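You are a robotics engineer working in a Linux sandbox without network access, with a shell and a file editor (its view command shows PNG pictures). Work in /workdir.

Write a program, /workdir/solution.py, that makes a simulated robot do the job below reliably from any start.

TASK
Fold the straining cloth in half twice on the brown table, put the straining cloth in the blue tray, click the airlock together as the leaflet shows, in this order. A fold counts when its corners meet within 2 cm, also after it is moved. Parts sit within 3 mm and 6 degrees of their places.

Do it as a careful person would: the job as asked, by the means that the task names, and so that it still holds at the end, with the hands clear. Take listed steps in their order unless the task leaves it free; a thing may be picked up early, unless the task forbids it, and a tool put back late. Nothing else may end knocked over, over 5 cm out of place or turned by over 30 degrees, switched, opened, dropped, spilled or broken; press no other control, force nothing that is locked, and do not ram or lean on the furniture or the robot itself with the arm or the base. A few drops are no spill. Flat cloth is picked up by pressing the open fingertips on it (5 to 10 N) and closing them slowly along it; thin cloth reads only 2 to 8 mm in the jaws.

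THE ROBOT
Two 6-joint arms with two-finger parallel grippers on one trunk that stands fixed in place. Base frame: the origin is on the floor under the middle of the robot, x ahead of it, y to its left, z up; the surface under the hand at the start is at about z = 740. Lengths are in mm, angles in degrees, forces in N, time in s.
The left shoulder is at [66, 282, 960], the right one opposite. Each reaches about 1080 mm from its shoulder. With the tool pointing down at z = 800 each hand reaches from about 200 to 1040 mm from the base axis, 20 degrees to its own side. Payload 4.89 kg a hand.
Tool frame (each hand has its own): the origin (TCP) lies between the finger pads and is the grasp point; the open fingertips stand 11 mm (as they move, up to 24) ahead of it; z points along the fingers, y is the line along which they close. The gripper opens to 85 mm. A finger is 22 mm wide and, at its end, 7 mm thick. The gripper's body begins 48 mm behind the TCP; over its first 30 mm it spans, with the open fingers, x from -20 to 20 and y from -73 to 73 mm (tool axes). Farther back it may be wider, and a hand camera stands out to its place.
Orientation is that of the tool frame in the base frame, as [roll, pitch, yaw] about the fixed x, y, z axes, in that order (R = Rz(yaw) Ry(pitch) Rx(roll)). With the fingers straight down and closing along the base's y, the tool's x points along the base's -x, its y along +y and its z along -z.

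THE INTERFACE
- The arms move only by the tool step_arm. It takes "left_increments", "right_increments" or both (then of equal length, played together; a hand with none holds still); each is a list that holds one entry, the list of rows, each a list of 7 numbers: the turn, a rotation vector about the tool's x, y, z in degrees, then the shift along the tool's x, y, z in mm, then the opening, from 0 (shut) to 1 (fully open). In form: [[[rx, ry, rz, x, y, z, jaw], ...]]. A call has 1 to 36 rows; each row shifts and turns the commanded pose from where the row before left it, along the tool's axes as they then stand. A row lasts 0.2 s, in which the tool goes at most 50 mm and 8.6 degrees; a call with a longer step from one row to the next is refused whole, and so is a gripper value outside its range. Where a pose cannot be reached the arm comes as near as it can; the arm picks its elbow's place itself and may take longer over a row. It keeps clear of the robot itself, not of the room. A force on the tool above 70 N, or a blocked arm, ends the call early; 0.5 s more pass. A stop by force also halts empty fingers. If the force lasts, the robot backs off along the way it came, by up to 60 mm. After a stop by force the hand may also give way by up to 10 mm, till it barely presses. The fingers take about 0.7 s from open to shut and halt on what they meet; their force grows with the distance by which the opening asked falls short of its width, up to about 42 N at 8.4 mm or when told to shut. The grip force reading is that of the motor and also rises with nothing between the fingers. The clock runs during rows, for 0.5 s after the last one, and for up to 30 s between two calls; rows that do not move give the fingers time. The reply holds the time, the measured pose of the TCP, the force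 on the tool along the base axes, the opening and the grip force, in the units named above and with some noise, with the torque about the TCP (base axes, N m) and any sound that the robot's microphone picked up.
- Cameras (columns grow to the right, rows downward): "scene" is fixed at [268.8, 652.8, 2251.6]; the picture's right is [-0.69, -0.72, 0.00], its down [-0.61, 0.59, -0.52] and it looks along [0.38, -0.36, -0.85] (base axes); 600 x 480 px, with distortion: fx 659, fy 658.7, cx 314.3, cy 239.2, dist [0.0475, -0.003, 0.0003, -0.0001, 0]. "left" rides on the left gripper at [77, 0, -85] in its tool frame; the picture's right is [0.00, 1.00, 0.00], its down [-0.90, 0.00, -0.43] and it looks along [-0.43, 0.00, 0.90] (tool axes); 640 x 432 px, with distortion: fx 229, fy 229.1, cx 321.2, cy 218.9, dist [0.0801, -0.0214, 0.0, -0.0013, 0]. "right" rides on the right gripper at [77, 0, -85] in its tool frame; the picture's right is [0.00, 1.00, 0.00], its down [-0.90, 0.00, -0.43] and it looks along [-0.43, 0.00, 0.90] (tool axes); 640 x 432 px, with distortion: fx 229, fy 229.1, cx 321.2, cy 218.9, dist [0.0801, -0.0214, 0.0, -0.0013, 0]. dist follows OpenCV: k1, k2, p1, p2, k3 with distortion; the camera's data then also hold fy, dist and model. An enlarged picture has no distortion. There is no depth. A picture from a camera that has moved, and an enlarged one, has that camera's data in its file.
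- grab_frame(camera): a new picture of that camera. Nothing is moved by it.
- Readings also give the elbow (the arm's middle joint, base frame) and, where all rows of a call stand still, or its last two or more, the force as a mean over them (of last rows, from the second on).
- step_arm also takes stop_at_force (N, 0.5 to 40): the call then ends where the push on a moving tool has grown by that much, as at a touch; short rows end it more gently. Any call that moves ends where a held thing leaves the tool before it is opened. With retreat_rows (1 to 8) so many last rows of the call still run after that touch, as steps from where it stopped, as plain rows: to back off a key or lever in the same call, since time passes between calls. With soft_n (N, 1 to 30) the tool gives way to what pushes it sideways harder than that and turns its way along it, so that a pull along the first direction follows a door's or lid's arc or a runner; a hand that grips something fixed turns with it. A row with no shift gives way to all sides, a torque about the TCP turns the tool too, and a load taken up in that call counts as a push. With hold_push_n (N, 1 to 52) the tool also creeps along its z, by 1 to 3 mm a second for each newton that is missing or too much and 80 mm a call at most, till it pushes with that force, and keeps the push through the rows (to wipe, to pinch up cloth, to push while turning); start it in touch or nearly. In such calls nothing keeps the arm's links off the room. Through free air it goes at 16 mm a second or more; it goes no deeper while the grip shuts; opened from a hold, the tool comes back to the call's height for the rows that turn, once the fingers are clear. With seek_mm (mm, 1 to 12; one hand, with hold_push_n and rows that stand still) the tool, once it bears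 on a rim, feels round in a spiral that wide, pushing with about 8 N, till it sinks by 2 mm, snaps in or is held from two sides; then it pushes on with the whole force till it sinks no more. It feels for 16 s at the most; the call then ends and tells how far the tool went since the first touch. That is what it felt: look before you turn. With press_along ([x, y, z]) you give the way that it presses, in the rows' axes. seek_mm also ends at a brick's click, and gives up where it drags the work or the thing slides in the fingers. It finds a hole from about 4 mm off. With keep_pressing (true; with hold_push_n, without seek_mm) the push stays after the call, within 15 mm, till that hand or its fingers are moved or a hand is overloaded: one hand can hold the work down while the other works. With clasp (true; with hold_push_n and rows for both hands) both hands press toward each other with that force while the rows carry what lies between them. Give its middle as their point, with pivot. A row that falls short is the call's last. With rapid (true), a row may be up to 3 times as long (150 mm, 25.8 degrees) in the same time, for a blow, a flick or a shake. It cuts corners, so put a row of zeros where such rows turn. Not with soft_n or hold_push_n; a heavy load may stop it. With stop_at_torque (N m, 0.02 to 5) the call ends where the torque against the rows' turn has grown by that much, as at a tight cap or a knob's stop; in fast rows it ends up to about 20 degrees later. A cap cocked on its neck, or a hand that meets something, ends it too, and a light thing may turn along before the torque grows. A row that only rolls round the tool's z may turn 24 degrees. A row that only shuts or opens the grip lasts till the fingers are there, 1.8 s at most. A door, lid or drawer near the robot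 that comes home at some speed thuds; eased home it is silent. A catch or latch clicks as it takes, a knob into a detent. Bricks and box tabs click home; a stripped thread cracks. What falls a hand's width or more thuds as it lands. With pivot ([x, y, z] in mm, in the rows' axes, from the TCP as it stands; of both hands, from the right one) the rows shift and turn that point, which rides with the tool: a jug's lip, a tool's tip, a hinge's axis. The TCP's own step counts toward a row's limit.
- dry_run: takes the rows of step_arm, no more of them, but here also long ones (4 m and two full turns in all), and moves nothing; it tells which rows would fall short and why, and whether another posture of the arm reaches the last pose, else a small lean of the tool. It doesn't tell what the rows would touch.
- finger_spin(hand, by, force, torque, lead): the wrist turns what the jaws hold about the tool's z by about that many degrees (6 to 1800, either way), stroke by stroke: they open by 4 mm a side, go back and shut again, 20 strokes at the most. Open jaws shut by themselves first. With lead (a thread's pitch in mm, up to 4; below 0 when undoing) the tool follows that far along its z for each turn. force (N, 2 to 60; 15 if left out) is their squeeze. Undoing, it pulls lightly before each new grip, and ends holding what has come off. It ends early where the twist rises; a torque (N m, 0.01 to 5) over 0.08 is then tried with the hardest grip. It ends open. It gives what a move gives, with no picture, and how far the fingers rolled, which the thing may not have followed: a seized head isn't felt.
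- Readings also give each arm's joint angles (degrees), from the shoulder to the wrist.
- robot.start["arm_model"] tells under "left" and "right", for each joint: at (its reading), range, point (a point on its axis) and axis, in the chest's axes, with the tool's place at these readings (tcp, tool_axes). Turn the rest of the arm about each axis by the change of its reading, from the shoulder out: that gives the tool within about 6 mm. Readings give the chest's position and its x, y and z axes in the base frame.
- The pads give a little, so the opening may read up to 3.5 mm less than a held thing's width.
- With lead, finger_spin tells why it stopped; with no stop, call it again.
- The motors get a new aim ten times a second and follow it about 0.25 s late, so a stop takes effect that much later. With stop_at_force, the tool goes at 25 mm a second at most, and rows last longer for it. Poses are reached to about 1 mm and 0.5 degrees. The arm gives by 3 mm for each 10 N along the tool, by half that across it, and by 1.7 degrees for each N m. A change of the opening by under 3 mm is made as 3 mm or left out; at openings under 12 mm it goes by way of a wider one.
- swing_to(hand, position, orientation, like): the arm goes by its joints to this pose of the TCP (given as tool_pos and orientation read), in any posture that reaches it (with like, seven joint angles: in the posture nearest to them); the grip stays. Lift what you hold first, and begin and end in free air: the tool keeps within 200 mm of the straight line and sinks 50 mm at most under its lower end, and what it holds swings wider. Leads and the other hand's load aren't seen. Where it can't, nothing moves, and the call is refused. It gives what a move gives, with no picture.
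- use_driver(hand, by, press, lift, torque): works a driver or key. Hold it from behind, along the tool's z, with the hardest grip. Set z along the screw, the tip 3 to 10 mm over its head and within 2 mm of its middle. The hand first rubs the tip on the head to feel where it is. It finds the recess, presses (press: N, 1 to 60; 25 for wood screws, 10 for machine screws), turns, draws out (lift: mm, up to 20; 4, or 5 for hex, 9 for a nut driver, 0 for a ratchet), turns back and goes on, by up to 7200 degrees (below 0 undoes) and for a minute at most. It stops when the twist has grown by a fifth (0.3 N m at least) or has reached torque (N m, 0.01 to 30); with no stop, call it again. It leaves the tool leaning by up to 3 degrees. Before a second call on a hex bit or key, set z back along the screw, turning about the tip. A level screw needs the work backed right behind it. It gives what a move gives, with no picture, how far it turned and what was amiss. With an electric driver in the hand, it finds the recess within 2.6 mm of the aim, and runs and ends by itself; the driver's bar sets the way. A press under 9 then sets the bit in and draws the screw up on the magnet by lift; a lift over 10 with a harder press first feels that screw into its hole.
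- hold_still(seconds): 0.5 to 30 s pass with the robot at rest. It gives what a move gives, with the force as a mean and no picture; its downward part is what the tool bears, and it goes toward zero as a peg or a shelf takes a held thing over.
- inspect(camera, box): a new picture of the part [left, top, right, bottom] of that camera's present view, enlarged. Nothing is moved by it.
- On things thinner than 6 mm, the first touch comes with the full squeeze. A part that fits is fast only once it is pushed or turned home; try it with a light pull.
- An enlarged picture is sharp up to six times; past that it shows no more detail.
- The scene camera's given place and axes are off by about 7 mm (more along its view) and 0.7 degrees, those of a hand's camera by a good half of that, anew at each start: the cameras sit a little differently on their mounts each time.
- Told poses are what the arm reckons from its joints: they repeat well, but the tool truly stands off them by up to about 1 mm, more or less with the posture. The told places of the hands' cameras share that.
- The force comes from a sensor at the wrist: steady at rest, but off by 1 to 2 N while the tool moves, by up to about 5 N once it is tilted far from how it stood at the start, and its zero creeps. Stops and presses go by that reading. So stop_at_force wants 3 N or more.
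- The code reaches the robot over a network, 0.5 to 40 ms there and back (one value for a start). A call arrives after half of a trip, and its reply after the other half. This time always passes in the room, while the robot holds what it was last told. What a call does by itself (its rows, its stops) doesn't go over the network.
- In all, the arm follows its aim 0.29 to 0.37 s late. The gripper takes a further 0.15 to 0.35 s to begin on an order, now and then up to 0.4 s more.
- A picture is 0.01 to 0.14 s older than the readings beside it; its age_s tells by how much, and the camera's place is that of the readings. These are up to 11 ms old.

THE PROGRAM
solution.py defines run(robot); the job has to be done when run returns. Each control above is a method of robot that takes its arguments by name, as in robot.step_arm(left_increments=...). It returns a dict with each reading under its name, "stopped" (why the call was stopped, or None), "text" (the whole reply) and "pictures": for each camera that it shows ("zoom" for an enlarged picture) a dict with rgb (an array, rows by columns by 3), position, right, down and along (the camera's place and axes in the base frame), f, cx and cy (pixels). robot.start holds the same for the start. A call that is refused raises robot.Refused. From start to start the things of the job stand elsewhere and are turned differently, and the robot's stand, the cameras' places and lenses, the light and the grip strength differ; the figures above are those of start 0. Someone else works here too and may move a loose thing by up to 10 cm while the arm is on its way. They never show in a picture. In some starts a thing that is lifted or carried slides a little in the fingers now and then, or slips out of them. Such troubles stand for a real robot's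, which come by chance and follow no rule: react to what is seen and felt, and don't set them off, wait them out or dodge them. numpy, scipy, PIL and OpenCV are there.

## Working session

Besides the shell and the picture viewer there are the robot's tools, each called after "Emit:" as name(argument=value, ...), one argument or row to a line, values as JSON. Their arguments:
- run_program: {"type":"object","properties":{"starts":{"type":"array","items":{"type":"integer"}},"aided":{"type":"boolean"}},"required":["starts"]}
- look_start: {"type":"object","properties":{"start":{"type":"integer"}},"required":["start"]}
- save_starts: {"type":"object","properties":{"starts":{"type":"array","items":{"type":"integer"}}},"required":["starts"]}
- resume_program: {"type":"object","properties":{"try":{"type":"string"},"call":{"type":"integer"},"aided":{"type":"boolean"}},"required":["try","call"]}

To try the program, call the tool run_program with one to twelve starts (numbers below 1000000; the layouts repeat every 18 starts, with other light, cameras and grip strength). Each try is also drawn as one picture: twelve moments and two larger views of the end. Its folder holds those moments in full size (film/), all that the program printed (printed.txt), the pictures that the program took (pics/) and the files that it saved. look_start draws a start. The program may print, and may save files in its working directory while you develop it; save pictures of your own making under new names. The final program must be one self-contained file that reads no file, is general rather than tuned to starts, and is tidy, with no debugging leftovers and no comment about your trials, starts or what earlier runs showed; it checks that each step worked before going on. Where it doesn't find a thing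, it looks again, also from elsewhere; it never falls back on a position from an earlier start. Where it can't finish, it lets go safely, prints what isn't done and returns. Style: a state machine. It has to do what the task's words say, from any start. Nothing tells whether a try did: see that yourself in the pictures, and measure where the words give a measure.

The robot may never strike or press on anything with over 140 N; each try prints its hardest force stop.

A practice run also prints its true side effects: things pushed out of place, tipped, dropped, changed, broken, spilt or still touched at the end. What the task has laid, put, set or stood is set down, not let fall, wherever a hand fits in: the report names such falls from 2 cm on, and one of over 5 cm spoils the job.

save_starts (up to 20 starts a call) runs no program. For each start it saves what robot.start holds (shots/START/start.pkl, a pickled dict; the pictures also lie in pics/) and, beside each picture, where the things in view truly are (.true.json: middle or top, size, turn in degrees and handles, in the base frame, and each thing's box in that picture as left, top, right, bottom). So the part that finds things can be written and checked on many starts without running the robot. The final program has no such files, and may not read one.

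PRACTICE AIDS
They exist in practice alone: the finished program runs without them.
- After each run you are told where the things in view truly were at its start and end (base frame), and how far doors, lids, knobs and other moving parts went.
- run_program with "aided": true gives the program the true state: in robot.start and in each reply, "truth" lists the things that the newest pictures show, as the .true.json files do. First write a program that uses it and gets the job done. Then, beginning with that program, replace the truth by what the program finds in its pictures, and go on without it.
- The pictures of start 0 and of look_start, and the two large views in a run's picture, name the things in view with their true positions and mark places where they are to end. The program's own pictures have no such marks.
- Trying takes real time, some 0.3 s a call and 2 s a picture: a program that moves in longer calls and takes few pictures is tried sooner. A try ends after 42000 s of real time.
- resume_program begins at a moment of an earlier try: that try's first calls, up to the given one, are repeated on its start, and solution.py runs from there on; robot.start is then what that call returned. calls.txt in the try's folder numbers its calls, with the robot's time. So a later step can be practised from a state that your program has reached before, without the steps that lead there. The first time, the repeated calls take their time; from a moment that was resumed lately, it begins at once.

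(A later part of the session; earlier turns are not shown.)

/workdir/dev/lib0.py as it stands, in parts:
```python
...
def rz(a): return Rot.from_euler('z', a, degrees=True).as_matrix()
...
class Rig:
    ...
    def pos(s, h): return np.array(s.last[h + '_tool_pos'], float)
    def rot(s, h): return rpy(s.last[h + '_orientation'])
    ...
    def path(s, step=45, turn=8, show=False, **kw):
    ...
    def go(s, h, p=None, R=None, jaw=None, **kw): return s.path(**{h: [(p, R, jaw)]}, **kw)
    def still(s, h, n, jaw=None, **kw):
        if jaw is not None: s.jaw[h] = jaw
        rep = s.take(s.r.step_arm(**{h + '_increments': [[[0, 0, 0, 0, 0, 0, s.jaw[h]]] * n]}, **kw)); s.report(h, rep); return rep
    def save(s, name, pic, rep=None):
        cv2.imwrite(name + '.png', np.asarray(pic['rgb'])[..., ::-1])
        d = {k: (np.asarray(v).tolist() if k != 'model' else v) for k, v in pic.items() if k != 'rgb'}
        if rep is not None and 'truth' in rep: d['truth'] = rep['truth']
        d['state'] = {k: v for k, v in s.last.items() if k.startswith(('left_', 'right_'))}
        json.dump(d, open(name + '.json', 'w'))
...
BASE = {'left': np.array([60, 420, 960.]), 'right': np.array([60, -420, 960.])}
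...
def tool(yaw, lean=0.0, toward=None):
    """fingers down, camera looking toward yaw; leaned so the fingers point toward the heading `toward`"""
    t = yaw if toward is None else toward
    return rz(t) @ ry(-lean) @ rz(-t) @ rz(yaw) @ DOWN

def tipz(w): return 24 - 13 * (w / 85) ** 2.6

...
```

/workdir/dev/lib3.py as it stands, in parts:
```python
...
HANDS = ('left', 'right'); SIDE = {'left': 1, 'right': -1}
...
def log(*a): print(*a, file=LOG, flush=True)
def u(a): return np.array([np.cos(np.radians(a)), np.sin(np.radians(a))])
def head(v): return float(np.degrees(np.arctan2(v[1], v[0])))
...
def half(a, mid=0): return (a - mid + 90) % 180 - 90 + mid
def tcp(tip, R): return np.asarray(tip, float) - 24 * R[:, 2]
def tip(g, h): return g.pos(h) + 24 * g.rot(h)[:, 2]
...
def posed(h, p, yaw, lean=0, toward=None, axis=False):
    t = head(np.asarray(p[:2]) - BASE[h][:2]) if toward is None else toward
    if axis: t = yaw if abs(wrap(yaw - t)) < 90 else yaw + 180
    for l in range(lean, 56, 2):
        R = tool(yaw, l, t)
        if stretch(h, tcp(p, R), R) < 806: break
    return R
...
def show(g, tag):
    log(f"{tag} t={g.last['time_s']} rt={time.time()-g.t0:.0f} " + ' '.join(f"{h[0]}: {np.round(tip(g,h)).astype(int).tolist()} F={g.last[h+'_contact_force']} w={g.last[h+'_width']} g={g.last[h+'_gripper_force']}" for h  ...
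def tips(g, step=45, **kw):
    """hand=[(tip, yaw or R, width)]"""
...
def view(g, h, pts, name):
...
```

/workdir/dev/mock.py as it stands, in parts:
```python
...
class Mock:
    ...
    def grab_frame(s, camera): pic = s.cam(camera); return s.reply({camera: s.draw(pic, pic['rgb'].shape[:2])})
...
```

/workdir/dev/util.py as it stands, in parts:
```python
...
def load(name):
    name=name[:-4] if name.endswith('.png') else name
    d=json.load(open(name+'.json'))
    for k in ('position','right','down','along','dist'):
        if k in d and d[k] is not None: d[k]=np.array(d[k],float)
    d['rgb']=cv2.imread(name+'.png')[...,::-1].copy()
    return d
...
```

```bash
cd /workdir; cat dev/e5.py; cat dev/mock.py; cat dev/v1.py; cat dev/mont.py; cat dev/util.py
```

```text
def grips(g, S, w, pick=0):
    E = S.edges(); log('   edges', [(round(q), np.round(S.c[i]).astype(int).tolist(), np.round(S.c[j]).astype(int).tolist(), round(d), round(b)) for q, i, j, d, b in E[:4]])
    E = sorted(E, key=lambda e: -(e[0] + 45 * (perp(unit(S.c[e[2]] - S.c[e[1]]))[0])))
    _, i, j, d, b = E[min(pick, len(E) - 1)]; a, b = S.c[i], S.c[j]
    if pick: a, b = np.array([773., 53]), S.c[np.argmin(S.c[:, 1])]
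    if (a - b)[1] < 0: a, b = b, a
    if abs((a - b)[1]) < 0.35 * d:
        if (a[0] > b[0]) != (a[1] + b[1] > 2 * g.yc): a, b = b, a
    n = -perp(unit(a - b)); g.yaw = {h: head(n) + 90 * -SIDE[h] for h in HANDS}
    return {h: (S.spot(p, n, w), g.yaw[h], w) for h, p in (('left', a), ('right', b))}
def near_edge(S):
    """near-left and near-right corners, if the cloth lies square behind them"""
    for q, i, j, d, b in S.edges():
        e = unit(S.c[j] - S.c[i]); n = perp(e)
        if d < 300 or b > 12 or n[0] < 0.8: continue
        far = [S.c[(i - 215) % S.n] - S.c[i], S.c[(j + 215) % S.n] - S.c[j]]
        if all(f @ n > 205 and abs(f @ e) < 25 for f in far) and S.area > 0.8 * 320 ** 2: return S.c[i], S.c[j], unit(far[0]), unit(far[1])
def gaps(g, tag):
    k = np.array(g.things['straining cloth']['own_corners']); D = np.linalg.norm(k[:, None] - k[None], axis=2)
    out = np.round(np.sort(D[np.triu_indices(4, 1)])).astype(int).tolist(); log(tag, 'GAPS', out); print(tag, out); return out
def run(robot):
    g = Rig(robot); g.t0 = time.time(); g.things = {t['name']: t for t in robot.start['truth']}
    st = int(os.getcwd().split('start')[-1].split('_')[0]); v = (st // 18) % 12
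    g.yc = 15 if st % 18 == 2 else -10
    W = [48, 60, 72][v % 3]; g.push = [6, 10][v // 6]; g.dither = [0, 0.3][(v // 3) % 2]; g.cstep = 5 if not g.dither else 3; g.drag = 35
    lean, wipe = [(0, 45), (25, 0), (0, 0)][(v + v // 3) % 3]
    log('variant', v, 'W', W, 'push', g.push, 'dither', g.dither, 'lean', lean, 'wipe', wipe)
    S = top(g, 'd0top'); g.turn1 = 0
    for it in range(1, 6):
        if not pinch(g, grips(g, S, 36 if it == 1 else W, pick=v % 2 if it == 1 else 0), f'd{it}'):
            let_go(g, HANDS, u(0), 50)
        else: over_edge(g, f'd{it}', 340, 918, True, 0, 22 * (v % 2))
        S = top(g, f'd{it}top'); print(it, g.things['straining cloth']['lies_open'], end='; ')
        N = near_edge(S)
        if N: break
    else: return
    a, b, da, db = N; e = unit(b - a)
    if a[1] < b[1]: a, b, da, db, e = b, a, db, da, -e
    g.yaw = {'left': head(e), 'right': head(-e)}
    if not pinch(g, {'left': (a + 160 * da + 15 * e, g.yaw['left'], W), 'right': (b + 160 * db - 15 * e, g.yaw['right'], W)}, 'f1'): return let_go(g, HANDS, u(0), 50)
    over_edge(g, 'f1', 175, 790, False, lean, wipe)
    S = top(g, 'f1top'); G = gaps(g, 'f1')
    if G[1] > 45: return
    (cx, cy), (s0, s1), ang = cv2.minAreaRect(S.c.astype(np.float32)); c = np.array([cx, cy])
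    n = u(half(ang if s0 < s1 else ang + 90)); log('strip', c, s0, s1, head(n))
    if v % 2:
        g.yaw = {'left': head(-n) if head(-n) < 0 else head(-n) - 360, 'right': head(n)}
        g.go('right', [640, -250, 1000], tool(0))
        tips(g, left=[([760, 150, 950], -90, None)])
        if not pinch(g, {'left': (c + 62 * n, g.yaw['left'], W), 'right': (c - 62 * n, g.yaw['right'], W)}, 'f2', 2.6): return let_go(g, HANDS, u(0), 50)
        over_edge(g, 'f2', 175, 790, False, lean, wipe)
    else:
        g.yaw = {'right': head(n)}; g.turn1 = 90 - head(n) - 0.01
        if not pinch(g, {'right': (c, head(n), W)}, 'f2', 2.6): return let_go(g, ['right'], u(0), 50)
        over_edge(g, 'f2', 175, 790, False, lean, wipe, ['right'])
    S = top(g, 'f2top'); G = gaps(g, 'f2')
    if G[-1] > 60: return
    (cx, cy), (s0, s1), ang = cv2.minAreaRect(S.c.astype(np.float32)); c = np.array([cx, cy])
    n = u((ang + 45) % 90 - 45); L = np.ptp(S.c @ n); off = [L / 2 - W / 2 - 10, L / 2 - W / 2 + 12][(v // 2) % 2]
    g.yaw = {'right': head(n) + 90}
    pinch(g, {'right': (c + off * n, head(n) + 90, W)}, 't', 2.6)
    T = g.things.get('blue tray') or g.things['tray']; tc = np.array(T.get('centre', T.get('top'))[:2]); ta = (T['yaw'] + 45) % 90 - 45; m = u(ta); p = tip(g, 'right')
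    tips(g, right=[([*p[:2], 900], g.yaw['right'], None), ([*(tc - 160 * m), 920], ta + 90, None)]); side(g, 'thang', (*(tc - 100 * m), 830), 170)
    tips(g, step=30, right=[([*(tc - 150 * m), 885], ta + 90, None), ([*(tc - 60 * m), 800], ta + 90, None), ([*(tc + 20 * m), 775], tool(ta + 90, lean * .5, ta + 180), None), ([*(tc + (off + 6 - W / 2) * m), 756], tool(ta + 90, lean, ta + 180), None)])
    show(g, 'in tray'); g.yaw = {'right': ta + 90}; let_go(g, ['right'], m, 26, wipe * .6, lean)
    g.go('right', [tc[0] + 20, tc[1], 1000], tool(0)); view(g, 'right', [[tc[0] + a, tc[1] + b, 740] for a in (-150, 150) for b in (-150, 150)], 'ttop'); gaps(g, 'tray')
"""kinematic stand-in for the robot: only to catch coding errors and reach problems"""
import sys; sys.path.insert(0,'/workdir/dev')
import numpy as np, cv2, pickle, json, os
from lib0 import rpy, Rot, stretch, project
class Refused(Exception): pass
class Mock:
    Refused = Refused
    def __init__(s, start=2, corners=None):
        s.start = pickle.load(open(f'/workdir/shots/{start}/start.pkl','rb'))
        s.things = {}
        for c in ('scene','left','right'):
            for t in json.load(open(f'/workdir/shots/{start}/pics/000_{c}.true.json'))['things']: s.things[t['name']] = t
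        c = s.things['straining cloth']; c['own_corners'] = corners or [[615,160,741],[935,160,741],[935,-160,741],[615,-160,741]]; c['lies_open'] = 1.0
        s.start['truth'] = list(s.things.values())
        s.p = {h: np.array(s.start[h+'_tool_pos']) for h in ('left','right')}; s.R = {h: rpy(s.start[h+'_orientation']) for h in s.p}; s.w = {h: 85. for h in s.p}; s.t = 0
        s.mount = {}
        for h in s.p:
            pic = s.start['pictures'][h]
            s.mount[h] = {k: s.R[h].T @ (pic[k] - (s.p[h] if k == 'position' else 0)) for k in ('position','right','down','along')}
    def reply(s, pics={}, stopped=None):
        d = dict(stopped=stopped, text='', time_s=round(s.t,1), pictures=pics, truth=list(s.things.values()))
        for h in s.p:
            d.update({h+'_tool_pos': np.round(s.p[h],1).tolist(), h+'_orientation': np.round(Rot.from_matrix(s.R[h]).as_euler('xyz',degrees=True),1).tolist(), h+'_contact_force':[0,0,0], h+'_torque':[0,0,0], h+'_width': max(3.0,round(s.w[h],1)), h+'_gripper_force':0, h+'_joint angles': s.start[h+'_joint angles'], h+'_elbow': s.start[h+'_elbow']})
        return d
    def step_arm(s, left_increments=None, right_increments=None, **kw):
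        n = set()
        for h, inc in (('left',left_increments),('right',right_increments)):
            if inc is None: continue
            rows = inc[0]; n.add(len(rows)); assert 1 <= len(rows) <= 36, len(rows)
            json.dumps(rows)
            for k, r in enumerate(rows):
                if kw.get('stop_at_force') and k >= 4 and len(rows) > 5: break
                assert np.linalg.norm(r[:3]) <= 8.6 or (abs(r[0])+abs(r[1]) < 1e-6 and abs(r[2]) <= 24), r
                assert np.linalg.norm(r[3:6]) <= 50 and 0 <= r[6] <= 1, r
                s.p[h] = s.p[h] + s.R[h] @ r[3:6]; s.R[h] = s.R[h] @ Rot.from_rotvec(r[:3],degrees=True).as_matrix(); s.w[h] = r[6]*85
                if stretch(h, s.p[h], s.R[h]) > 816: print('  !! reach', h, np.round(s.p[h]), round(stretch(h, s.p[h], s.R[h])))
        assert len(n) == 1
        s.t += 0.2*n.pop()+0.5
        return s.reply()
    def pretend(s, name):
        c = s.things['straining cloth']
        if name.startswith('f1'): c['own_corners'] = [[635,160,741],[635,162,742],[635,-160,742],[635,-162,741]]; s.shape = [[635,160,741],[795,160,741],[795,-160,741],[635,-160,741]]
        if name.startswith('f2'): c['own_corners'] = [[635,80,741]]*4; s.shape = [[635,80,741],[795,80,741],[795,-80,741],[635,-80,741]]
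    shape = None
    def hold_still(s, seconds): s.t += seconds; return s.reply()
    def cam(s, h):
        pic = dict(s.start['pictures'][h])
        if h != 'scene': pic.update({k: s.R[h] @ v + (s.p[h] if k == 'position' else 0) for k, v in s.mount[h].items()})
        return pic
    def draw(s, pic, shape):
        im = np.full((*shape,3), (95,69,48), np.uint8)
        cv2.fillPoly(im, [np.clip(project({**pic,'dist':None}, s.shape or s.things['straining cloth']['own_corners']),-5000,5000).astype(np.int32)], (200,189,166))
        pic['rgb'] = im; return pic
    def grab_frame(s, camera): pic = s.cam(camera); return s.reply({camera: s.draw(pic, pic['rgb'].shape[:2])})
    def inspect(s, camera, box):
        pic = s.cam(camera); H, W = pic['rgb'].shape[:2]
        assert 0 <= box[0] < box[2] <= W and 0 <= box[1] < box[3] <= H, box
        k = min(640/(box[2]-box[0]), 640/(box[3]-box[1]))
        pic = {**{a: pic[a] for a in ('position','right','down','along')}, 'f': pic['f']*k, 'cx': (pic['cx']-box[0])*k, 'cy': (pic['cy']-box[1])*k}
        return s.reply({'zoom': s.draw(pic, (int((box[3]-box[1])*k), int((box[2]-box[0])*k)))})
if __name__ == '__main__':
    for st in map(int, sys.argv[1:]):
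        d = f'/tmp/mock/x_start{st}'; os.makedirs(d, exist_ok=True); os.chdir(d)
        ns = {'__name__':'solution'}; exec(compile(open('/workdir/solution.py').read(),'solution.py','exec'), ns); ns['run'](Mock(st % 18))
import sys; sys.path.insert(0,'/workdir/dev')
from util import *
import glob,os
ims=[]; run=sys.argv[1]; cols=int(sys.argv[2]); w=int(sys.argv[3])
for st in sys.argv[4:]:
    for f in sorted(glob.glob(f'/workdir/runs/{run}_start{st}/*top.png'),key=os.path.getmtime):
        n=os.path.basename(f)[:-7]
        if n!='d0': ims.append(grid_view(load(f),590,1000,-215,225,742,440/w,label=f'{st} {n}'))
mont('/workdir/dev/m.png',ims,cols,w)
import sys, cv2, numpy as np, os
def mont(out, files, cols=3, w=600, h=None):
    ims=[]
    for f in files:
        im=cv2.imread(f) if isinstance(f,str) else f
        H=h or w
        s=min(w/im.shape[1],H/im.shape[0]); im=cv2.resize(im,None,fx=s,fy=s,interpolation=cv2.INTER_AREA if s<1 else cv2.INTER_CUBIC)
        if isinstance(f,str): cv2.putText(im,os.path.basename(f)[:-4],(4,14),0,0.5,(0,255,255),1)
        ims.append(im)
    rows=[]
    for i in range(0,len(ims),cols):
        r=ims[i:i+cols]; H=max(x.shape[0] for x in r); c=np.zeros((H,w*min(cols,len(ims)),3),np.uint8)
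        for k,x in enumerate(r): c[:x.shape[0],k*w:k*w+min(w,x.shape[1])]=x[:,:w]
        rows.append(c)
    cv2.imwrite(out,np.vstack(rows))
if __name__=='__main__':
    mont('/workdir/dev/m.png',sys.argv[3:],int(sys.argv[1]),int(sys.argv[2]))
import sys; sys.path.insert(0,'/workdir/dev')
from lib0 import *
from mont import mont
def load(name):
    name=name[:-4] if name.endswith('.png') else name
    d=json.load(open(name+'.json'))
    for k in ('position','right','down','along','dist'):
        if k in d and d[k] is not None: d[k]=np.array(d[k],float)
    d['rgb']=cv2.imread(name+'.png')[...,::-1].copy()
    return d
def grid_view(pic,x0=590,x1=1000,y0=-250,y1=200,z=742,res=0.5,marks=None,label=None):
    im=ortho(pic,x0,x1,y0,y1,z,res)[...,::-1].copy()
    px=lambda p:(int((y1-p[1])/res),int((x1-p[0])/res))
    for x in range(int(np.ceil(x0/50))*50,x1,50):
        cv2.putText(im,str(x),(0,px((x,0))[1]+4),0,0.4,(0,255,255),1)
        for y in range(int(np.ceil(y0/50))*50,y1,50): cv2.circle(im,px((x,y)),1,(0,255,255),-1)
    for y in range(int(np.ceil(y0/50))*50,y1,50): cv2.putText(im,str(y),(px((0,y))[0]-12,im.shape[0]-3),0,0.4,(0,255,255),1)
    if marks is None:
        marks=[c for t in pic.get('truth',[]) if t['name']=='straining cloth' for c in t['own_corners']]
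    for k,c in enumerate(marks):
        c=np.array(c,float); q=pic['position']+(c-pic['position'])*(z-pic['position'][2])/(c[2]-pic['position'][2])
        cv2.circle(im,px(q),4,(0,0,255),1); cv2.putText(im,'ABCD'[k%4],(px(q)[0]+5,px(q)[1]-5),0,0.5,(0,0,255),1)
    if label: cv2.putText(im,label,(40,14),0,0.5,(255,255,0),1)
    return im
```

View /workdir/start0/pics/000_scene.png

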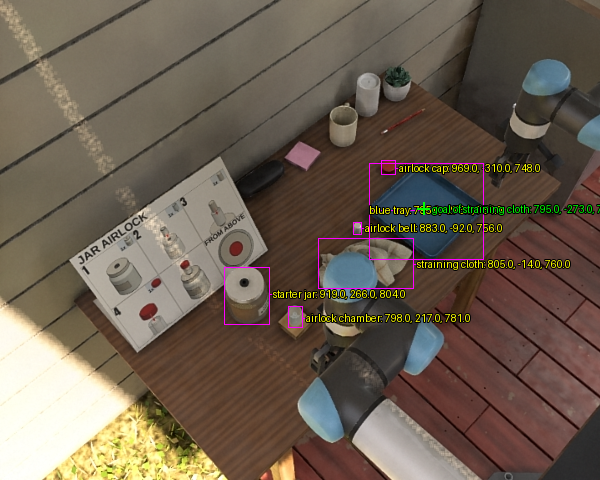

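```bash
cd /workdir; ls shots/0 shots/0/pics runs | head -80; python3 - <<'E'
import json
for s in range(18):
    T={}
    for c in ('scene','left','right'):
        for t in json.load(open(f'shots/{s}/pics/000_{c}.true.json'))['things']: T[t['name']]=t
    if s==0:
        for n,t in T.items(): print(n,{k:v for k,v in t.items() if k not in('name','box')})
    def f(n):
        t=T.get(n) or T.get(n.split()[-1])
        if not t: return '?'
        c=t.get('centre',t.get('top')); return f"({c[0]:.0f},{c[1]:.0f})"+(f"@{t['yaw']:.0f}" if n in('blue tray','drying block') else '')
    print(s,*[n.split()[-1]+f(n) for n in ('blue tray','starter jar','drying block','airlock bell','airlock cap')])
E
```

```text
runs:
002_start0
003_start2
004_start2
004_start20
005_start114
005_start128
005_start146
005_start168
005_start186
005_start2
005_start200
005_start24
005_start42
005_start56
005_start74
005_start96
007_start114
007_start128
007_start146
007_start168
007_start186
007_start2
007_start200
007_start24
007_start42
007_start56
007_start74
007_start96

shots/0:
pics
start.pkl

shots/0/pics:
000_left.json
000_left.png
000_left.true.json
000_right.json
000_right.png
000_right.true.json
000_scene.json
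000_scene.png
000_scene.true.json
straining cloth {'centre': [805.0, -14.0, 760.0], 'corners': [[828.0, 99.0, 741.0], [703.0, -26.0, 767.0], [734.0, -150.0, 745.0], [895.0, 36.0, 754.0]], 'top_z': 806.0, 'own_corners': [[813.0, 72.0, 741.0], [895.0, 36.0, 754.0], [722.0, -89.0, 741.0], [772.0, 51.0, 749.0]], 'lies_open': 0.26}
brown table {'top': [918.0, -25.0, 740.0], 'size': [1180.0, 630.0], 'yaw': -90.0}
tray {'top': [795.0, -273.0, 744.0], 'size': [224.0, 224.0], 'yaw': -88.0}
starter jar {'centre': [919.0, 266.0, 804.0], 'size': [104.0, 104.0, 128.0], 'yaw': -61.0, 'tilt': 0, 'foot_top_z': [740.0, 868.0]}
airlock bell {'centre': [883.0, -92.0, 756.0], 'size': [20.0, 20.0, 32.0], 'yaw': -7.0, 'tilt': 0, 'foot_top_z': [740.0, 772.0]}
airlock chamber {'centre': [798.0, 217.0, 781.0], 'size': [33.0, 33.0, 69.0], 'yaw': 5.0, 'tilt': 0, 'foot_top_z': [747.0, 816.0]}
airlock cap {'centre': [969.0, -310.0, 748.0], 'size': [39.0, 39.0, 16.0], 'yaw': 26.0, 'tilt': 0, 'foot_top_z': [740.0, 756.0]}
blue tray {'centre': [795.0, -273.0, 751.0], 'size': [230.0, 230.0, 22.0], 'yaw': -88.0, 'tilt': 0, 'foot_top_z': [740.0, 762.0]}
0 tray(795,-273)@-88 jar(919,266) block? bell(883,-92) cap(969,-310)
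1 tray(732,-316)@-87 jar(867,297) block? bell(882,-201) cap(969,-294)
2 tray(769,-320)@-83 jar(935,277) block(742,295)@-101 bell(957,-250) cap(984,-310)
3 tray(736,-326)@-95 jar(934,195) block(663,226)@-56 bell(1020,-190) cap(933,-301)
4 tray(791,-305)@-90 jar(933,280) block(729,138)@-79 bell(1075,-145) cap(975,-296)
5 tray(759,-331)@-70 jar(856,265) block(713,221)@-115 bell(921,-99) cap(963,-319)
6 tray(787,-336)@-88 jar(872,275) block(741,232)@-109 bell(1065,-206) cap(949,-271)
7 tray(791,-272)@-88 jar(855,267) block(704,136)@-115 bell(942,-174) cap(1015,-297)
8 tray(784,-301)@-80 jar(892,163) block(689,148)@-103 bell(882,-95) cap(1002,-282)
9 tray(773,-298)@-88 jar(731,147) block(759,258)@-122 bell(1077,-153) cap(954,-271)
10 tray(763,-295)@-85 jar(947,258) block(781,160)@-100 bell(917,-112) cap(993,-290)
11 tray(742,-301)@-90 jar(902,295) block(730,199)@-125 bell(917,-167) cap(1013,-307)
12 tray(764,-309)@-82 jar(868,297) block(732,254)@-81 bell(903,-92) cap(958,-268)
13 tray(780,-293)@-100 jar(899,303) block(671,156)@-124 bell(876,-87) cap(954,-296)
14 tray(742,-318)@-93 jar(903,182) block(745,277)@-86 bell(883,-114) cap(1069,-167)
15 tray(799,-272)@-90 jar(900,303) block(723,222)@-95 bell(987,-86) cap(978,-311)
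16 tray(744,-329)@-88 jar(946,267) block(694,209)@-56 bell(859,-102) cap(958,-281)
17 tray(799,-301)@-91 jar(882,235) block(663,174)@-118 bell(999,-103) cap(962,-300)
```

View /workdir/dev/leaf.png

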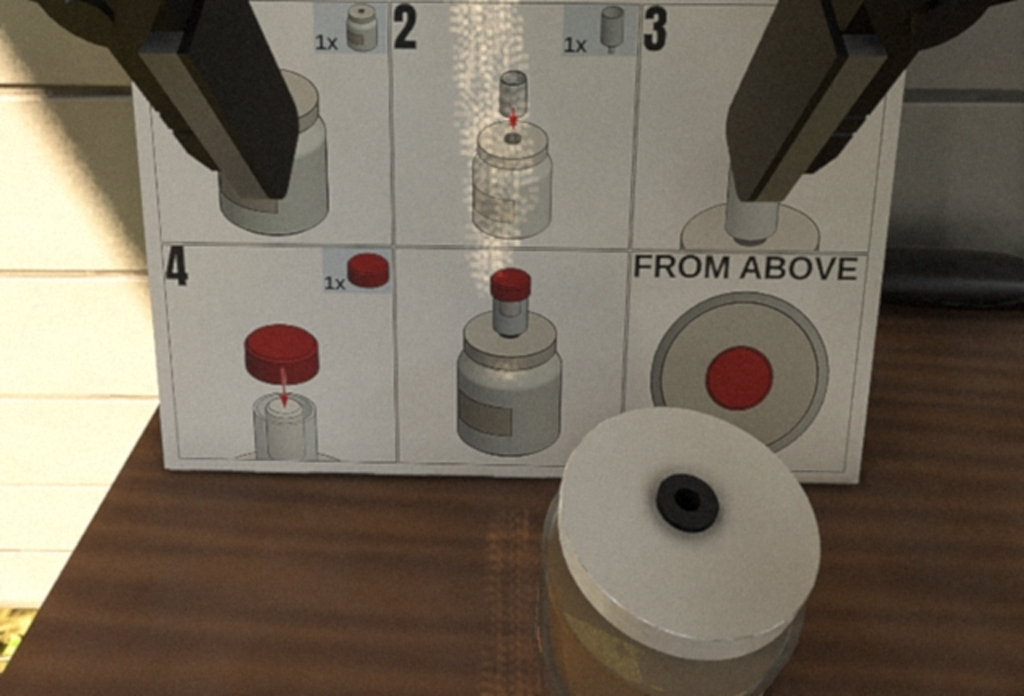

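```bash
cd /workdir; ls runs/002_start0 runs/002_start0/pics | head -60; cat runs/007_start2/log.txt | head -60; head -c 1500 runs/007_start2/calls.txt
```

```text
runs/002_start0:
a_bell.json
a_bell.png
a_bellz.json
a_bellz.png
a_cap.json
a_cap.png
a_capz.json
a_capz.png
a_ch.json
a_ch.png
a_chz.json
a_chz.png
a_cloth.json
a_cloth.png
a_clothz.json
a_clothz.png
a_jar2.json
a_jar2.png
a_jar2z.json
a_jar2z.png
a_jarz.json
a_jarz.png
a_leaf.json
a_leaf.png
a_leafz.json
a_leafz.png
calls.txt
film
film.png
pics
printed.txt
solution.py

runs/002_start0/pics:
000_left.json
000_left.png
000_right.json
000_right.png
000_scene.json
000_scene.png
002_left.json
002_left.png
003_zoom.json
003_zoom.png
004_right.json
004_right.png
005_zoom.json
005_zoom.png
009_left.json
009_left.png
010_zoom.json
010_zoom.png
011_zoom.json
011_zoom.png
013_left.json
013_left.png
014_zoom.json
014_zoom.png
018_right.json
variant 0 W 48 push 6 dither 0 lean 0 wipe 45
d0top [[813.0, 72.0, 741.0], [895.0, 36.0, 754.0], [722.0, -89.0, 741.0], [772.0, 51.0, 749.0]] open 0.26 top 806.0 area 0.29
   sides [90, 214, 149, 47] diag [185, 124] corners [([894, 59], 72), ([861, 93], 39), ([820, 104], 55), ([696, -30], 50), ([727, -148], 84)]
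   edges [(249, [727, -148], [894, 59], 266, 50), (198, [727, -148], [861, 93], 276, 68), (195, [820, 104], [727, -148], 269, 73), (164, [727, -148], [820, 104], 269, 94)]
d1 pinched in 8.5 t=15.3 rt=237 l: [837, 84, 741] F=[-1.2, 0.4, 5.8] w=3.1 g=8.6 r: [748, -119, 742] F=[0.6, 0.8, 5.8] w=2.0 g=10.9
PINCH d1 try0 left open=36 w=2.3 g=5.8
PINCH d1 try0 right open=36 w=2.0 g=11.6
d1 hangs span=350 turn=24 t=24.1 rt=396 l: [546, 195, 1091] F=[0.1, -1.4, -0.1] w=2.3 g=5.8 r: [546, -165, 1091] F=[-0.1, 1.0, -0.4] w=2.0 g=11.2
d1hang [[530.0, 195.0, 1088.0], [554.0, 24.0, 863.0], [518.0, -219.0, 1048.0], [546.0, -8.0, 925.0]]
d1 laid t=29.0 rt=469 l: [917, 190, 744] F=[-4.4, -0.2, 1.3] w=2.7 g=5.9 r: [918, -160, 745] F=[-0.5, 0.4, -0.7] w=2.0 g=10.9
d1top [[901.0, 197.0, 765.0], [684.0, 23.0, 741.0], [862.0, -189.0, 774.0], [742.0, -21.0, 742.0]] open 0.56 top 774.0 area 0.64
   sides [279, 279, 209, 271] diag [388, 73] corners [([929, 220], 98), ([678, 26], 79), ([836, -193], 70), ([931, -197], 79), ([939, 188], 40)]
   edges [(363, [929, 220], [678, 26], 318, 13), (319, [678, 26], [836, -193], 270, 1), (291, [678, 26], [931, -197], 337, 60), (264, [939, 188], [678, 26], 307, 42)]
d2 pinched in 24.8 t=66.8 rt=814 l: [906, 174, 754] F=[-0.6, 0.8, 6.4] w=1.6 g=40.7 r: [709, 11, 741] F=[0.2, 1.1, 6.3] w=2.3 g=5.7
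PINCH d2 try0 left open=48 w=1.6 g=40.7
PINCH d2 try0 right open=48 w=2.3 g=6.4
   stopped: stopped in row 10 (right hand): the force on the tool changed by as much as was asked; the commanded
   stopped: stopped in row 10 (right hand): the force on the tool changed by as much as was asked; the commanded
d2 hangs span=296 turn=50 t=74.2 rt=877 l: [545, 169, 1090] F=[-0.3, -1.8, 0.9] w=1.6 g=40.6 r: [544, -138, 1090] F=[-0.7, 1.8, -0.8] w=2.3 g=6.3
d2hang [[545.0, 175.0, 1093.0], [538.0, -146.0, 1073.0], [571.0, -161.0, 806.0], [557.0, 151.0, 780.0]]
d2 laid t=78.9 rt=924 l: [919, 164, 748] F=[-2.7, -0.9, 3.3] w=1.6 g=40.2 r: [919, -132, 747] F=[-0.9, 0.7, 0.2] w=2.3 g=6.0
d2top [[927.0, 185.0, 746.0], [891.0, -99.0, 755.0], [639.0, -180.0, 741.0], [600.0, 151.0, 741.0]] open 0.96 top 762.0 area 1.06
   sides [286, 265, 333, 329] diag [465, 384] corners [([923, 193], 80), ([608, 158], 80), ([632, -176], 82), ([914, -137], 43)]
   edges [(371, [608, 158], [632, -176], 335, 13), (368, [923, 193], [608, 158], 317, 5), (305, [632, -176], [914, -137], 285, 4), (280, [914, -137], [923, 193], 330, 38)]
d3 pinched in 14.9 t=106.3 rt=1191 l: [641, 149, 741] F=[-1.5, 1.0, 7.6] w=2.3 g=6.3 r: [666, -158, 741] F=[0.3, 1.2, 7.4] w=2.0 g=12.3
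PINCH d3 try0 left open=48 w=2.3 g=5.6
PINCH d3 try0 right open=48 w=2.0 g=12.4
   stopped: stopped in row 4 (right hand): the force on the tool changed by as much as was asked; the commanded 
   stopped: stopped in row 4 (right hand): the force on the tool changed by as much as was asked; the commanded 
d3 hangs span=309 turn=-5 t=111.5 rt=1244 l: [544, 175, 1090] F=[-0.2, -1.3, 0.7] w=2.3 g=5.3 r: [546, -144, 1091] F=[-0.3, 1.9, -0.9] w=2.0 g=12.4
d3hang [[540.0, 170.0, 804.0], [570.0, -150.0, 806.0], [541.0, -160.0, 1074.0], [539.0, 177.0, 1073.0]]
d3 laid t=116.4 rt=1290 l: [919, 169, 747] F=[-3.6, -0.7, 1.8] w=2.3 g=6.1 r: [918, -140, 745] F=[-0.4, -0.3, -0.6] w=2.0 g=12.7
d3top [[634.0, 175.0, 741.0], [631.0, -153.0, 741.0], [901.0, -156.0, 742.0], [902.0, 174.0, 742.0]] open 0.91 top 747.0 area 0.99
   sides [328, 270, 330, 268] diag [425, 425] corners [([929, 177], 89), ([628, 180], 72), ([624, -151], 85), ([926, -156], 87)]
f1 pinched in 15.7 t=143.9 rt=1475 l: [789, 165, 741] F=[-1.9, 0.4, 7.8] w=2.0 g=40.9 r: [784, -139, 742] F=[-1.4, 0.0, 5.9] w=2.3 g=6.5
PINCH f1 try0 left open=48 w=2.0 g=40.9
PINCH f1 try0 right open=48 w=2.3 g=6.4
f1 hangs span=304 turn=1 t=147.7 rt=1519 l: [544, 164, 925] F=[0.4, -0.4, 0.5] w=2.0 g=40.9 r: [545, -136, 924] F=[-0.2, -0.3, -0.3] w=2.3 g=6.4
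f1hang [[543.0, 176.0, 793.0], [566.0, -150.0, 790.0], [587.0, -153.0, 761.0], [580.0, 177.0, 760.0]]
f1 laid t=151.0 rt=1558 l: [791, 166, 748] F=[-0.3, 0.1, 0.8] w=2.0 g=41.3 r: [790, -134, 747] F=[-1.1, 0.6, -0.3] w=2.3 g=6.8
f1top [[660.0, 179.0, 742.0], [654.0, -149.0, 742.0], [624.0, -155.0, 741.0], [628.0, 180.0, 741.0]] open 0.56 top 748.0 area 0.61
   sides [328, 31, 335, 32] diag [336, 330] corners [([803, 182], 80), ([623, 185], 79), ([617, -152], 82), ([799, -150], 83)]
f1 GAPS [31, 32, 328, 330, 335, 336]
strip [707.03314209  18.12625122] 343.4068298339844 192.03759765625 -0.39246368408203125
f2 pinched in 4.7 t=166.6 rt=1665 l: [640, 330, 987] F=[0.0, 0.3, 0.3] w=85.0 g=0.2 r: [707, 19, 742] F=[-0.4, -1.5, 6.4] w=1.6 g=40.8
PINCH f2 try0 right open=48 w=1.6 g=40.9
f2 pinched in 10.5 t=181.7 rt=1831 l: [640, 330, 987] F=[-0.2, 0.0, 0.2] w=85.0 g=0.1 r: [707, 19, 742] F=[-0.6, 1.7, 7.1] w=3.1 g=6.0
PINCH f2 try1 right open=60 w=2.7 g=4.8
f2 hangs span=0 turn=90 t=186.8 rt=1891 l: [640, 330, 987] F=[0.0, 0.0, 0.3] w=85.0 g=0.0 r: [546, 16, 927] F=[-0.3, -0.3, -1.8] w=2.7 g=5.0
f2hang [[529.0, -70.0, 832.0], [557.0, -38.0, 804.0], [561.0, -55.0, 774.0], [559.0, -51.0, 774.0]]
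f2 laid t=190.2 rt=1932 l: [640, 330, 987] F=[-0.2, 0.2, 0.4] w=85.0 g=0.1 r: [789, 15, 745] F=[-1.4, 0.2, 1.7] w=3.1 g=6.0
f2top [[730.0, -88.0, 744.0], [679.0, -56.0, 741.0], [649.0, -77.0, 741.0], [650.0, -76.0, 742.0]] open 0.29 top 763.0 area 0.33
   sides [60, 37, 2, 81] diag [82, 35] corners [([791, 126], 80), ([635, 98], 75), ([642, -73], 80), ([725, -85], 60), ([807, -59], 63), ([842, -17], 70)]
f2 GAPS [2, 35, 37, 60, 81, 82]
1 2.4 s step_arm
2 2.4 s inspect
3 6.8 s step_arm
4 15.3 s step_arm
5 16.5 s step_arm
6 16.5 s inspect
7 16.5 s inspect
8 19.6 s step_arm
9 24.1 s step_arm
10 24.1 s inspect
11 29.0 s step_arm
12 30.8 s step_arm
13 32.3 s step_arm
14 33.6 s step_arm
15 36.8 s step_arm
16 36.8 s inspect
17 42.0 s step_arm
18 66.8 s step_arm
19 67.9 s step_arm
20 67.9 s inspect
21 67.9 s inspect
22 71.7 s step_arm
23 74.2 s step_arm
24 74.2 s inspect
25 78.9 s step_arm
26 80.7 s step_arm
27 82.2 s step_arm
28 83.5 s step_arm
29 86.8 s step_arm
30 86.8 s inspect
31 91.4 s step_arm
32 106.3 s step_arm
33 107.5 s step_arm
34 107.5 s inspect
35 107.5 s inspect
36 110.1 s step_arm
37 111.5 s step_arm
38 111.5 s inspect
39 116.4 s step_arm
40 117.7 s step_arm
41 119.2 s step_arm
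42 120.6 s step_arm
43 123.8 s step_arm
44 123.8 s inspect
45 128.2 s step_arm
46 143.9 s step_arm
47 145.1 s step_arm
48 145.1 s inspect
49 145.1 s inspect
50 147.7 s step_arm
51 147.7 s inspect
52 151.0 s step_arm
53 152.6 s step_arm
54 154.5 s step_arm
55 155.8 s step_arm
56 158.9 s step_arm
57 158.9 s inspect
58 161.9 s step_arm
59 166.6 s step_arm
60 167.8 s step_arm
61 167.8 s inspect
62 169.7 s step_arm
63 171.2 s step_arm
64 181.7 s step_arm
65 182.8 s step_arm
66 182.9 s inspect
67 186.8 s step_arm
68 186.8 s inspect
69 190.2 s step_arm
70 191.5 s step_arm
71 193.4 s step_arm
72 194.7 s step_arm
73 197.8 s step_arm
74 197.8 s inspect
```

```bash
cd /workdir; cat > dev/a1.py <<'E'
def long_rows(g, h, ways):
    p, R = g.pos(h), g.rot(h); out = []
    for p1, R1 in ways:
        out.append([float(v) for v in (*np.degrees(Rot.from_matrix(R.T @ R1).as_rotvec()), *(R.T @ (np.asarray(p1) - p)), 0.5)]); p, R = np.asarray(p1, float), R1
    return [out]
def survey(g):
    def test(tag, L, Rr, midL, midR):
        rep = g.r.dry_run(left_increments=long_rows(g, 'left', [(np.array([600, 250, 980.]), tool(midL)), (tcp(L[0], L[1]) + [0, 120, 60], L[1]), (tcp(L[0], L[1]), L[1])]),
                          right_increments=long_rows(g, 'right', [(np.array([600, -280, 980.]), tool(midR)), (tcp(Rr[0], Rr[1]) + [0, -120, 60], Rr[1]), (tcp(Rr[0], Rr[1]), Rr[1])]))
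        log(tag, '|', rep['text'].replace('\n', ' ')[:230])
    for x in (545, 790):
        for l in (0, 5, 10, 15):
            test(f'side by side x={x} lean {l}', ([x, 60, 760], tool(-90, l, -90)), ([x, -60, 760], tool(90, l, 90)), -45, 45)
    for ye in (-130, -60):
        for lf in (0, 10):
            for l in (10, 20, 30, 40):
                test(f'right end y={ye} far(right) lean {lf} near(left) lean {l}', ([645, ye, 745], tool(0, l, 0)), ([765, ye, 745], tool(180, lf, 180)), 0, -90)
    for l in (0, 10, 20, 30):
        test(f'right end, left far; near(right) lean {l}', ([765, -130, 745], tool(-180, 0)), ([645, -130, 745], tool(0, l, 0)), 90, 0)
    for a in (30, 45, 60):
        for l in (0, 10, 20):
            e = u(-90 + a); c = np.array([705, -90.])
            test(f'diagonal {a} near(left) lean {l}', ([*(c - 60 * e), 745], tool(head(e), l)), ([*(c + 60 * e), 745], tool(head(-e), l / 2)), head(e) / 2, head(-e) / 2)
def T(g, n):
    t = g.things.get(n); return None if t is None else np.array(t['centre'], float)
def look(g, h, P, yaw, name, dist=70, r=45):
    P = np.array(P, float); R = posed(h, P + [0, 0, dist], yaw)
    p = P + [0, 0, dist] + 45 * R[:, 0] * -1 * -1
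    tips(g, **{h: [(np.array([*tip(g, h)[:2], max(tip(g, h)[2], p[2])]), g.rot(h), None), (p + [*(-55 * u(yaw)), 0] - 45 * R[:, 0] + [*(55 * u(yaw)), 0] + [*(35 * u(yaw)), 0], R, 85)]})
    view(g, h, [P + r * np.array([a, b, c]) for a in (-1, 1) for b in (-1, 1) for c in (-.6, .6)], name)
def state(g, tag, rep=None):
    log(tag, *(f"{n.split()[-1]}={t.get('centre')} z={t.get('foot_top_z')} tilt={t.get('tilt')};" for n, t in g.things.items() if 'airlock' in n and 'leaf' not in n or 'jar' in n or 'block' in n))
    show(g, '    ')
    if rep: log('    TEXT', [l for l in rep['text'].split('\n') if not l.startswith(('left_', 'right_', 'time_s', 'chest'))])
def snap(g, name, P, r=70):
    view(g, 'scene', [np.array(P) + r * np.array([a, b, c]) for a in (-1, 1) for b in (-1, 1) for c in (-1, 1)], name)
def at(g, h, p, R, w=None, **kw): return g.go(h, p, R, None if w is None else w / 85, **kw)
def run(robot):
    g = Rig(robot); g.t0 = time.time(); g.things = {t['name']: t for t in robot.start['truth']}
    st = int(os.getcwd().split('start')[-1].split('_')[0])
    if st == 2 and type(robot).__name__ != 'Mock': survey(g)
    L, Rr = 'left', 'right'
    g.path(left=[([700, 200, 1050], tool(0), 1)], right=[([800, -230, 1050], tool(0), 1)])
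    for h in HANDS:
        rep = g.r.grab_frame(camera=h); g.save('over' + h, rep['pictures'][h], rep); g.things.update({t['name']: t for t in rep['truth']})
    jar, ch = T(g, 'starter jar'), T(g, 'airlock chamber'); state(g, 'start')
    for yaw in (0, -90): look(g, L, [*jar[:2], 868], yaw, f'jar{yaw}')
    yaw = head(jar - ch); yaw = yaw if abs(yaw) < 100 else half(yaw)
    at(g, L, [*ch[:2], 980], tool(yaw))
    look(g, L, [*ch[:2], 800], yaw, 'chamber', 90)
    R = tool(yaw)
    g.path(left=[([*ch[:2], 880], R, 55 / 85), ([*ch[:2], 806], R, None)], step=30)
    g.still(L, 1, 28 / 85); state(g, 'gripped')
    at(g, L, [*ch[:2], 840], R, step=8); view(g, L, [g.pos(L) + 50 * np.array([a, b, c]) for a in (-1, 1) for b in (-1, 1) for c in (-1.4, .2)], 'ch_held'); state(g, 'lifted')
    off = np.array([[0, 0], [2.5, 0], [0, 3.5], [1, 1]][st % 4])
    R2 = tool(0)
    g.path(left=[([*ch[:2], 965], R, None), ([*(jar[:2] + off), 965], R2, None), ([*(jar[:2] + off), 942], R2, None)], step=30)
    view(g, L, [g.pos(L) + 50 * np.array([a, b, c]) for a in (-1, 1) for b in (-1, 1) for c in (-1.8, .2)], 'ch_over'); state(g, 'over')
    rep = at(g, L, g.pos(L) - [0, 0, 35], R2, step=3, stop_at_force=4); state(g, 'touch', rep)
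    rep = g.still(L, 5, hold_push_n=35, seek_mm=6); snap(g, 'ch_in', [*jar[:2], 900]); state(g, 'seek', rep)
    axis = g.pos(L)[:2].copy()
    g.still(L, 1, 60 / 85); at(g, L, g.pos(L) + [0, 0, 70], R2)
    look(g, L, [*jar[:2], 915], 0, 'ch_done'); state(g, 'chamber done')
    spot = np.array([655., 40])
    for name, z, w in (('airlock bell', 772, 20), ('airlock cap', 756, 39)):
        at(g, L, [620, 330, 1010], tool(0), 60)
        P = T(g, name); n = name.split()[-1]; az = head(P[:2] - BASE[Rr][:2])
        look(g, Rr, [*P[:2], z], az, n, 90)
        grip = np.array([*P[:2], 746 if n == 'cap' else 752]); R = posed(Rr, grip + [0, 0, 30], az); lean = np.degrees(np.arccos(-R[2, 2])); log('lean', lean)
        pad = np.array([*P[:2], 750 if n == 'cap' else 760]); back = 24 - (pad[2] - 743 - 11 * np.sin(np.radians(lean))) / -R[2, 2]
        p = pad - min(back, 19) * R[:, 2]
        g.path(right=[(p - 70 * R[:, 2], R, (w + 26) / 85), (p, R, None)], step=25); g.still(Rr, 1, (w - 4) / 85); state(g, n + ' gripped')
        d = p - [*P[:2], 0]; turn = rz(60 - az); R3 = turn @ R; q = np.array([*spot, 0]) + turn @ d
        g.path(right=[(p + [-5, 0, 30], R, None), (p + [-60, 0, 130], R, None), (q + [0, 0, 130], R3, None), (q + [0, 0, 10], R3, None)], step=40)
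        at(g, Rr, q - [0, 0, 2], R3, step=3, stop_at_force=3); g.still(Rr, 1, (w + 20) / 85)
        g.path(right=[(q - 60 * R3[:, 2], R3, None), ([620, -300, 1000], tool(0), None)])
        look(g, L, [*spot, z], -30, n + '_spot', 90); state(g, n + ' on spot')
        P = T(g, name); R = tool(-30); hold = 9 if n == 'bell' else 11
        p = np.array([*P[:2], z - hold + tipz(w)])
        g.path(left=[(p + [0, 0, 50], R, (w + 24) / 85), (p, R, None)], step=25); g.still(L, 1, (w - 4) / 85)
        C = T(g, 'airlock chamber'); ztop = g.things['airlock chamber']['foot_top_z'][1]; lift = ztop - 740
        g.path(left=[([*p[:2], p[2] + lift + 30], R, None), ([*(C[:2] + off * .6), p[2] + lift + 30], R2, None), ([*(C[:2] + off * .6), p[2] + lift + 8], R2, None)], step=30)
        view(g, L, [g.pos(L) + 45 * np.array([a, b, c]) for a in (-1, 1) for b in (-1, 1) for c in (-1.8, .2)], n + '_over'); state(g, n + ' over')
        rep = at(g, L, g.pos(L) - [0, 0, 45], R2, step=3, stop_at_force=4); snap(g, n + '_touch', [*jar[:2], 900]); state(g, n + ' touch', rep)
        if n == 'cap':
            rep = g.still(L, 5, hold_push_n=35, seek_mm=5); snap(g, n + '_in', [*jar[:2], 900]); state(g, n + ' seek', rep)
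        rep = g.still(L, 3, (w + 16) / 85); state(g, n + ' open', rep); at(g, L, g.pos(L) + [0, 0, 30], R2, step=15)
        view(g, L, [g.pos(L) + 45 * np.array([a, b, c]) for a in (-1, 1) for b in (-1, 1) for c in (-2, .2)], n + '_free'); state(g, n + ' free')
        g.still(L, 1, 0.0); at(g, L, [*C[:2], g.pos(L)[2]], R2)
        rep = at(g, L, g.pos(L) - [0, 0, 60], R2, step=3, stop_at_force=4); state(g, n + ' poke', rep)
        rep = g.still(L, 8, hold_push_n=30); state(g, n + ' pushed', rep)
        at(g, L, g.pos(L) + [0, 0, 50], R2, step=25)
        look(g, L, [*jar[:2], 915], 0, n + '_done'); state(g, n + ' done')
    at(g, L, [620, 330, 1010], tool(0), 60)
E
python3 - <<'E'
import re
s=open('/workdir/dev/a1.py').read()
a=s.index("    p = P + [0, 0, dist] + 45"); b=s.index("    view(g, h, [P + r *")
s=s[:a]+"    p = P + [0, 0, dist] + [*(45 * u(yaw)), 0]; R = posed(h, p, yaw)\n    if R[2, 2] > -0.97: p = P + [0, 0, dist] - [*(20 * u(yaw)), 0]; R = posed(h, p, yaw)\n    tips(g, **{h: [(np.array([*tip(g, h)[:2], max(tip(g, h)[2], p[2])]), g.rot(h), None), (p, R, 85)]})\n"+s[b:]
open('/workdir/dev/a1.py','w').write(s)
E
cat dev/lib0.py dev/lib3.py dev/a1.py > solution.py; python3 dev/mock.py 2 3 4 9 2>&1 | uniq | tail -30
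```

```text
  !! reach left [972. -16. 893.] 918
  !! reach left [954.   7. 893.] 893
  !! reach left [936.  30. 893.] 868
  !! reach left [919.  53. 893.] 843
  !! reach left [901.  75. 893.] 818
  !! reach left [ 808. -109.  847.] 816
  !! reach left [ 824. -127.  844.] 839
  !! reach left [ 840. -145.  840.] 863
  !! reach left [ 856. -163.  837.] 886
  !! reach left [ 873. -181.  834.] 909
  !! reach left [ 889. -199.  830.] 933
  !! reach left [ 905. -217.  827.] 956
  !! reach left [ 921. -235.  824.] 980
  !! reach left [ 938. -253.  821.] 1003
  !! reach left [ 954. -271.  817.] 1027
  !! reach left [ 954. -271.  792.] 1025
  !! reach left [ 954. -271.  767.] 1023
  !! reach left [ 954. -271.  794.] 1025
  !! reach left [ 954. -271.  820.] 1027
  !! reach left [ 954. -271.  847.] 1030
  !! reach left [ 954. -271.  873.] 1034
  !! reach left [ 944. -243.  873.] 1009
  !! reach left [ 934. -215.  873.] 984
  !! reach left [ 924. -187.  873.] 960
  !! reach left [ 913. -160.  873.] 936
  !! reach left [ 903. -132.  873.] 912
  !! reach left [ 893. -104.  873.] 889
  !! reach left [883. -76. 873.] 866
  !! reach left [873. -48. 873.] 843
  !! reach left [862. -20. 873.] 820
```

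```bash
cd /workdir; python3 dev/mock.py 2 3 4 9 2>&1 | grep -v "reach left" | uniq | tail -12; grep -h lean /tmp/mock/x_start{2,3,4,9}/log.txt
```

```text
lean 1.9999999999999472
lean 3.99999999999995
lean 17.999999999999986
lean 0.0
lean 36.00000000000001
lean 3.99999999999995
lean 36.00000000000004
lean 0.0
```

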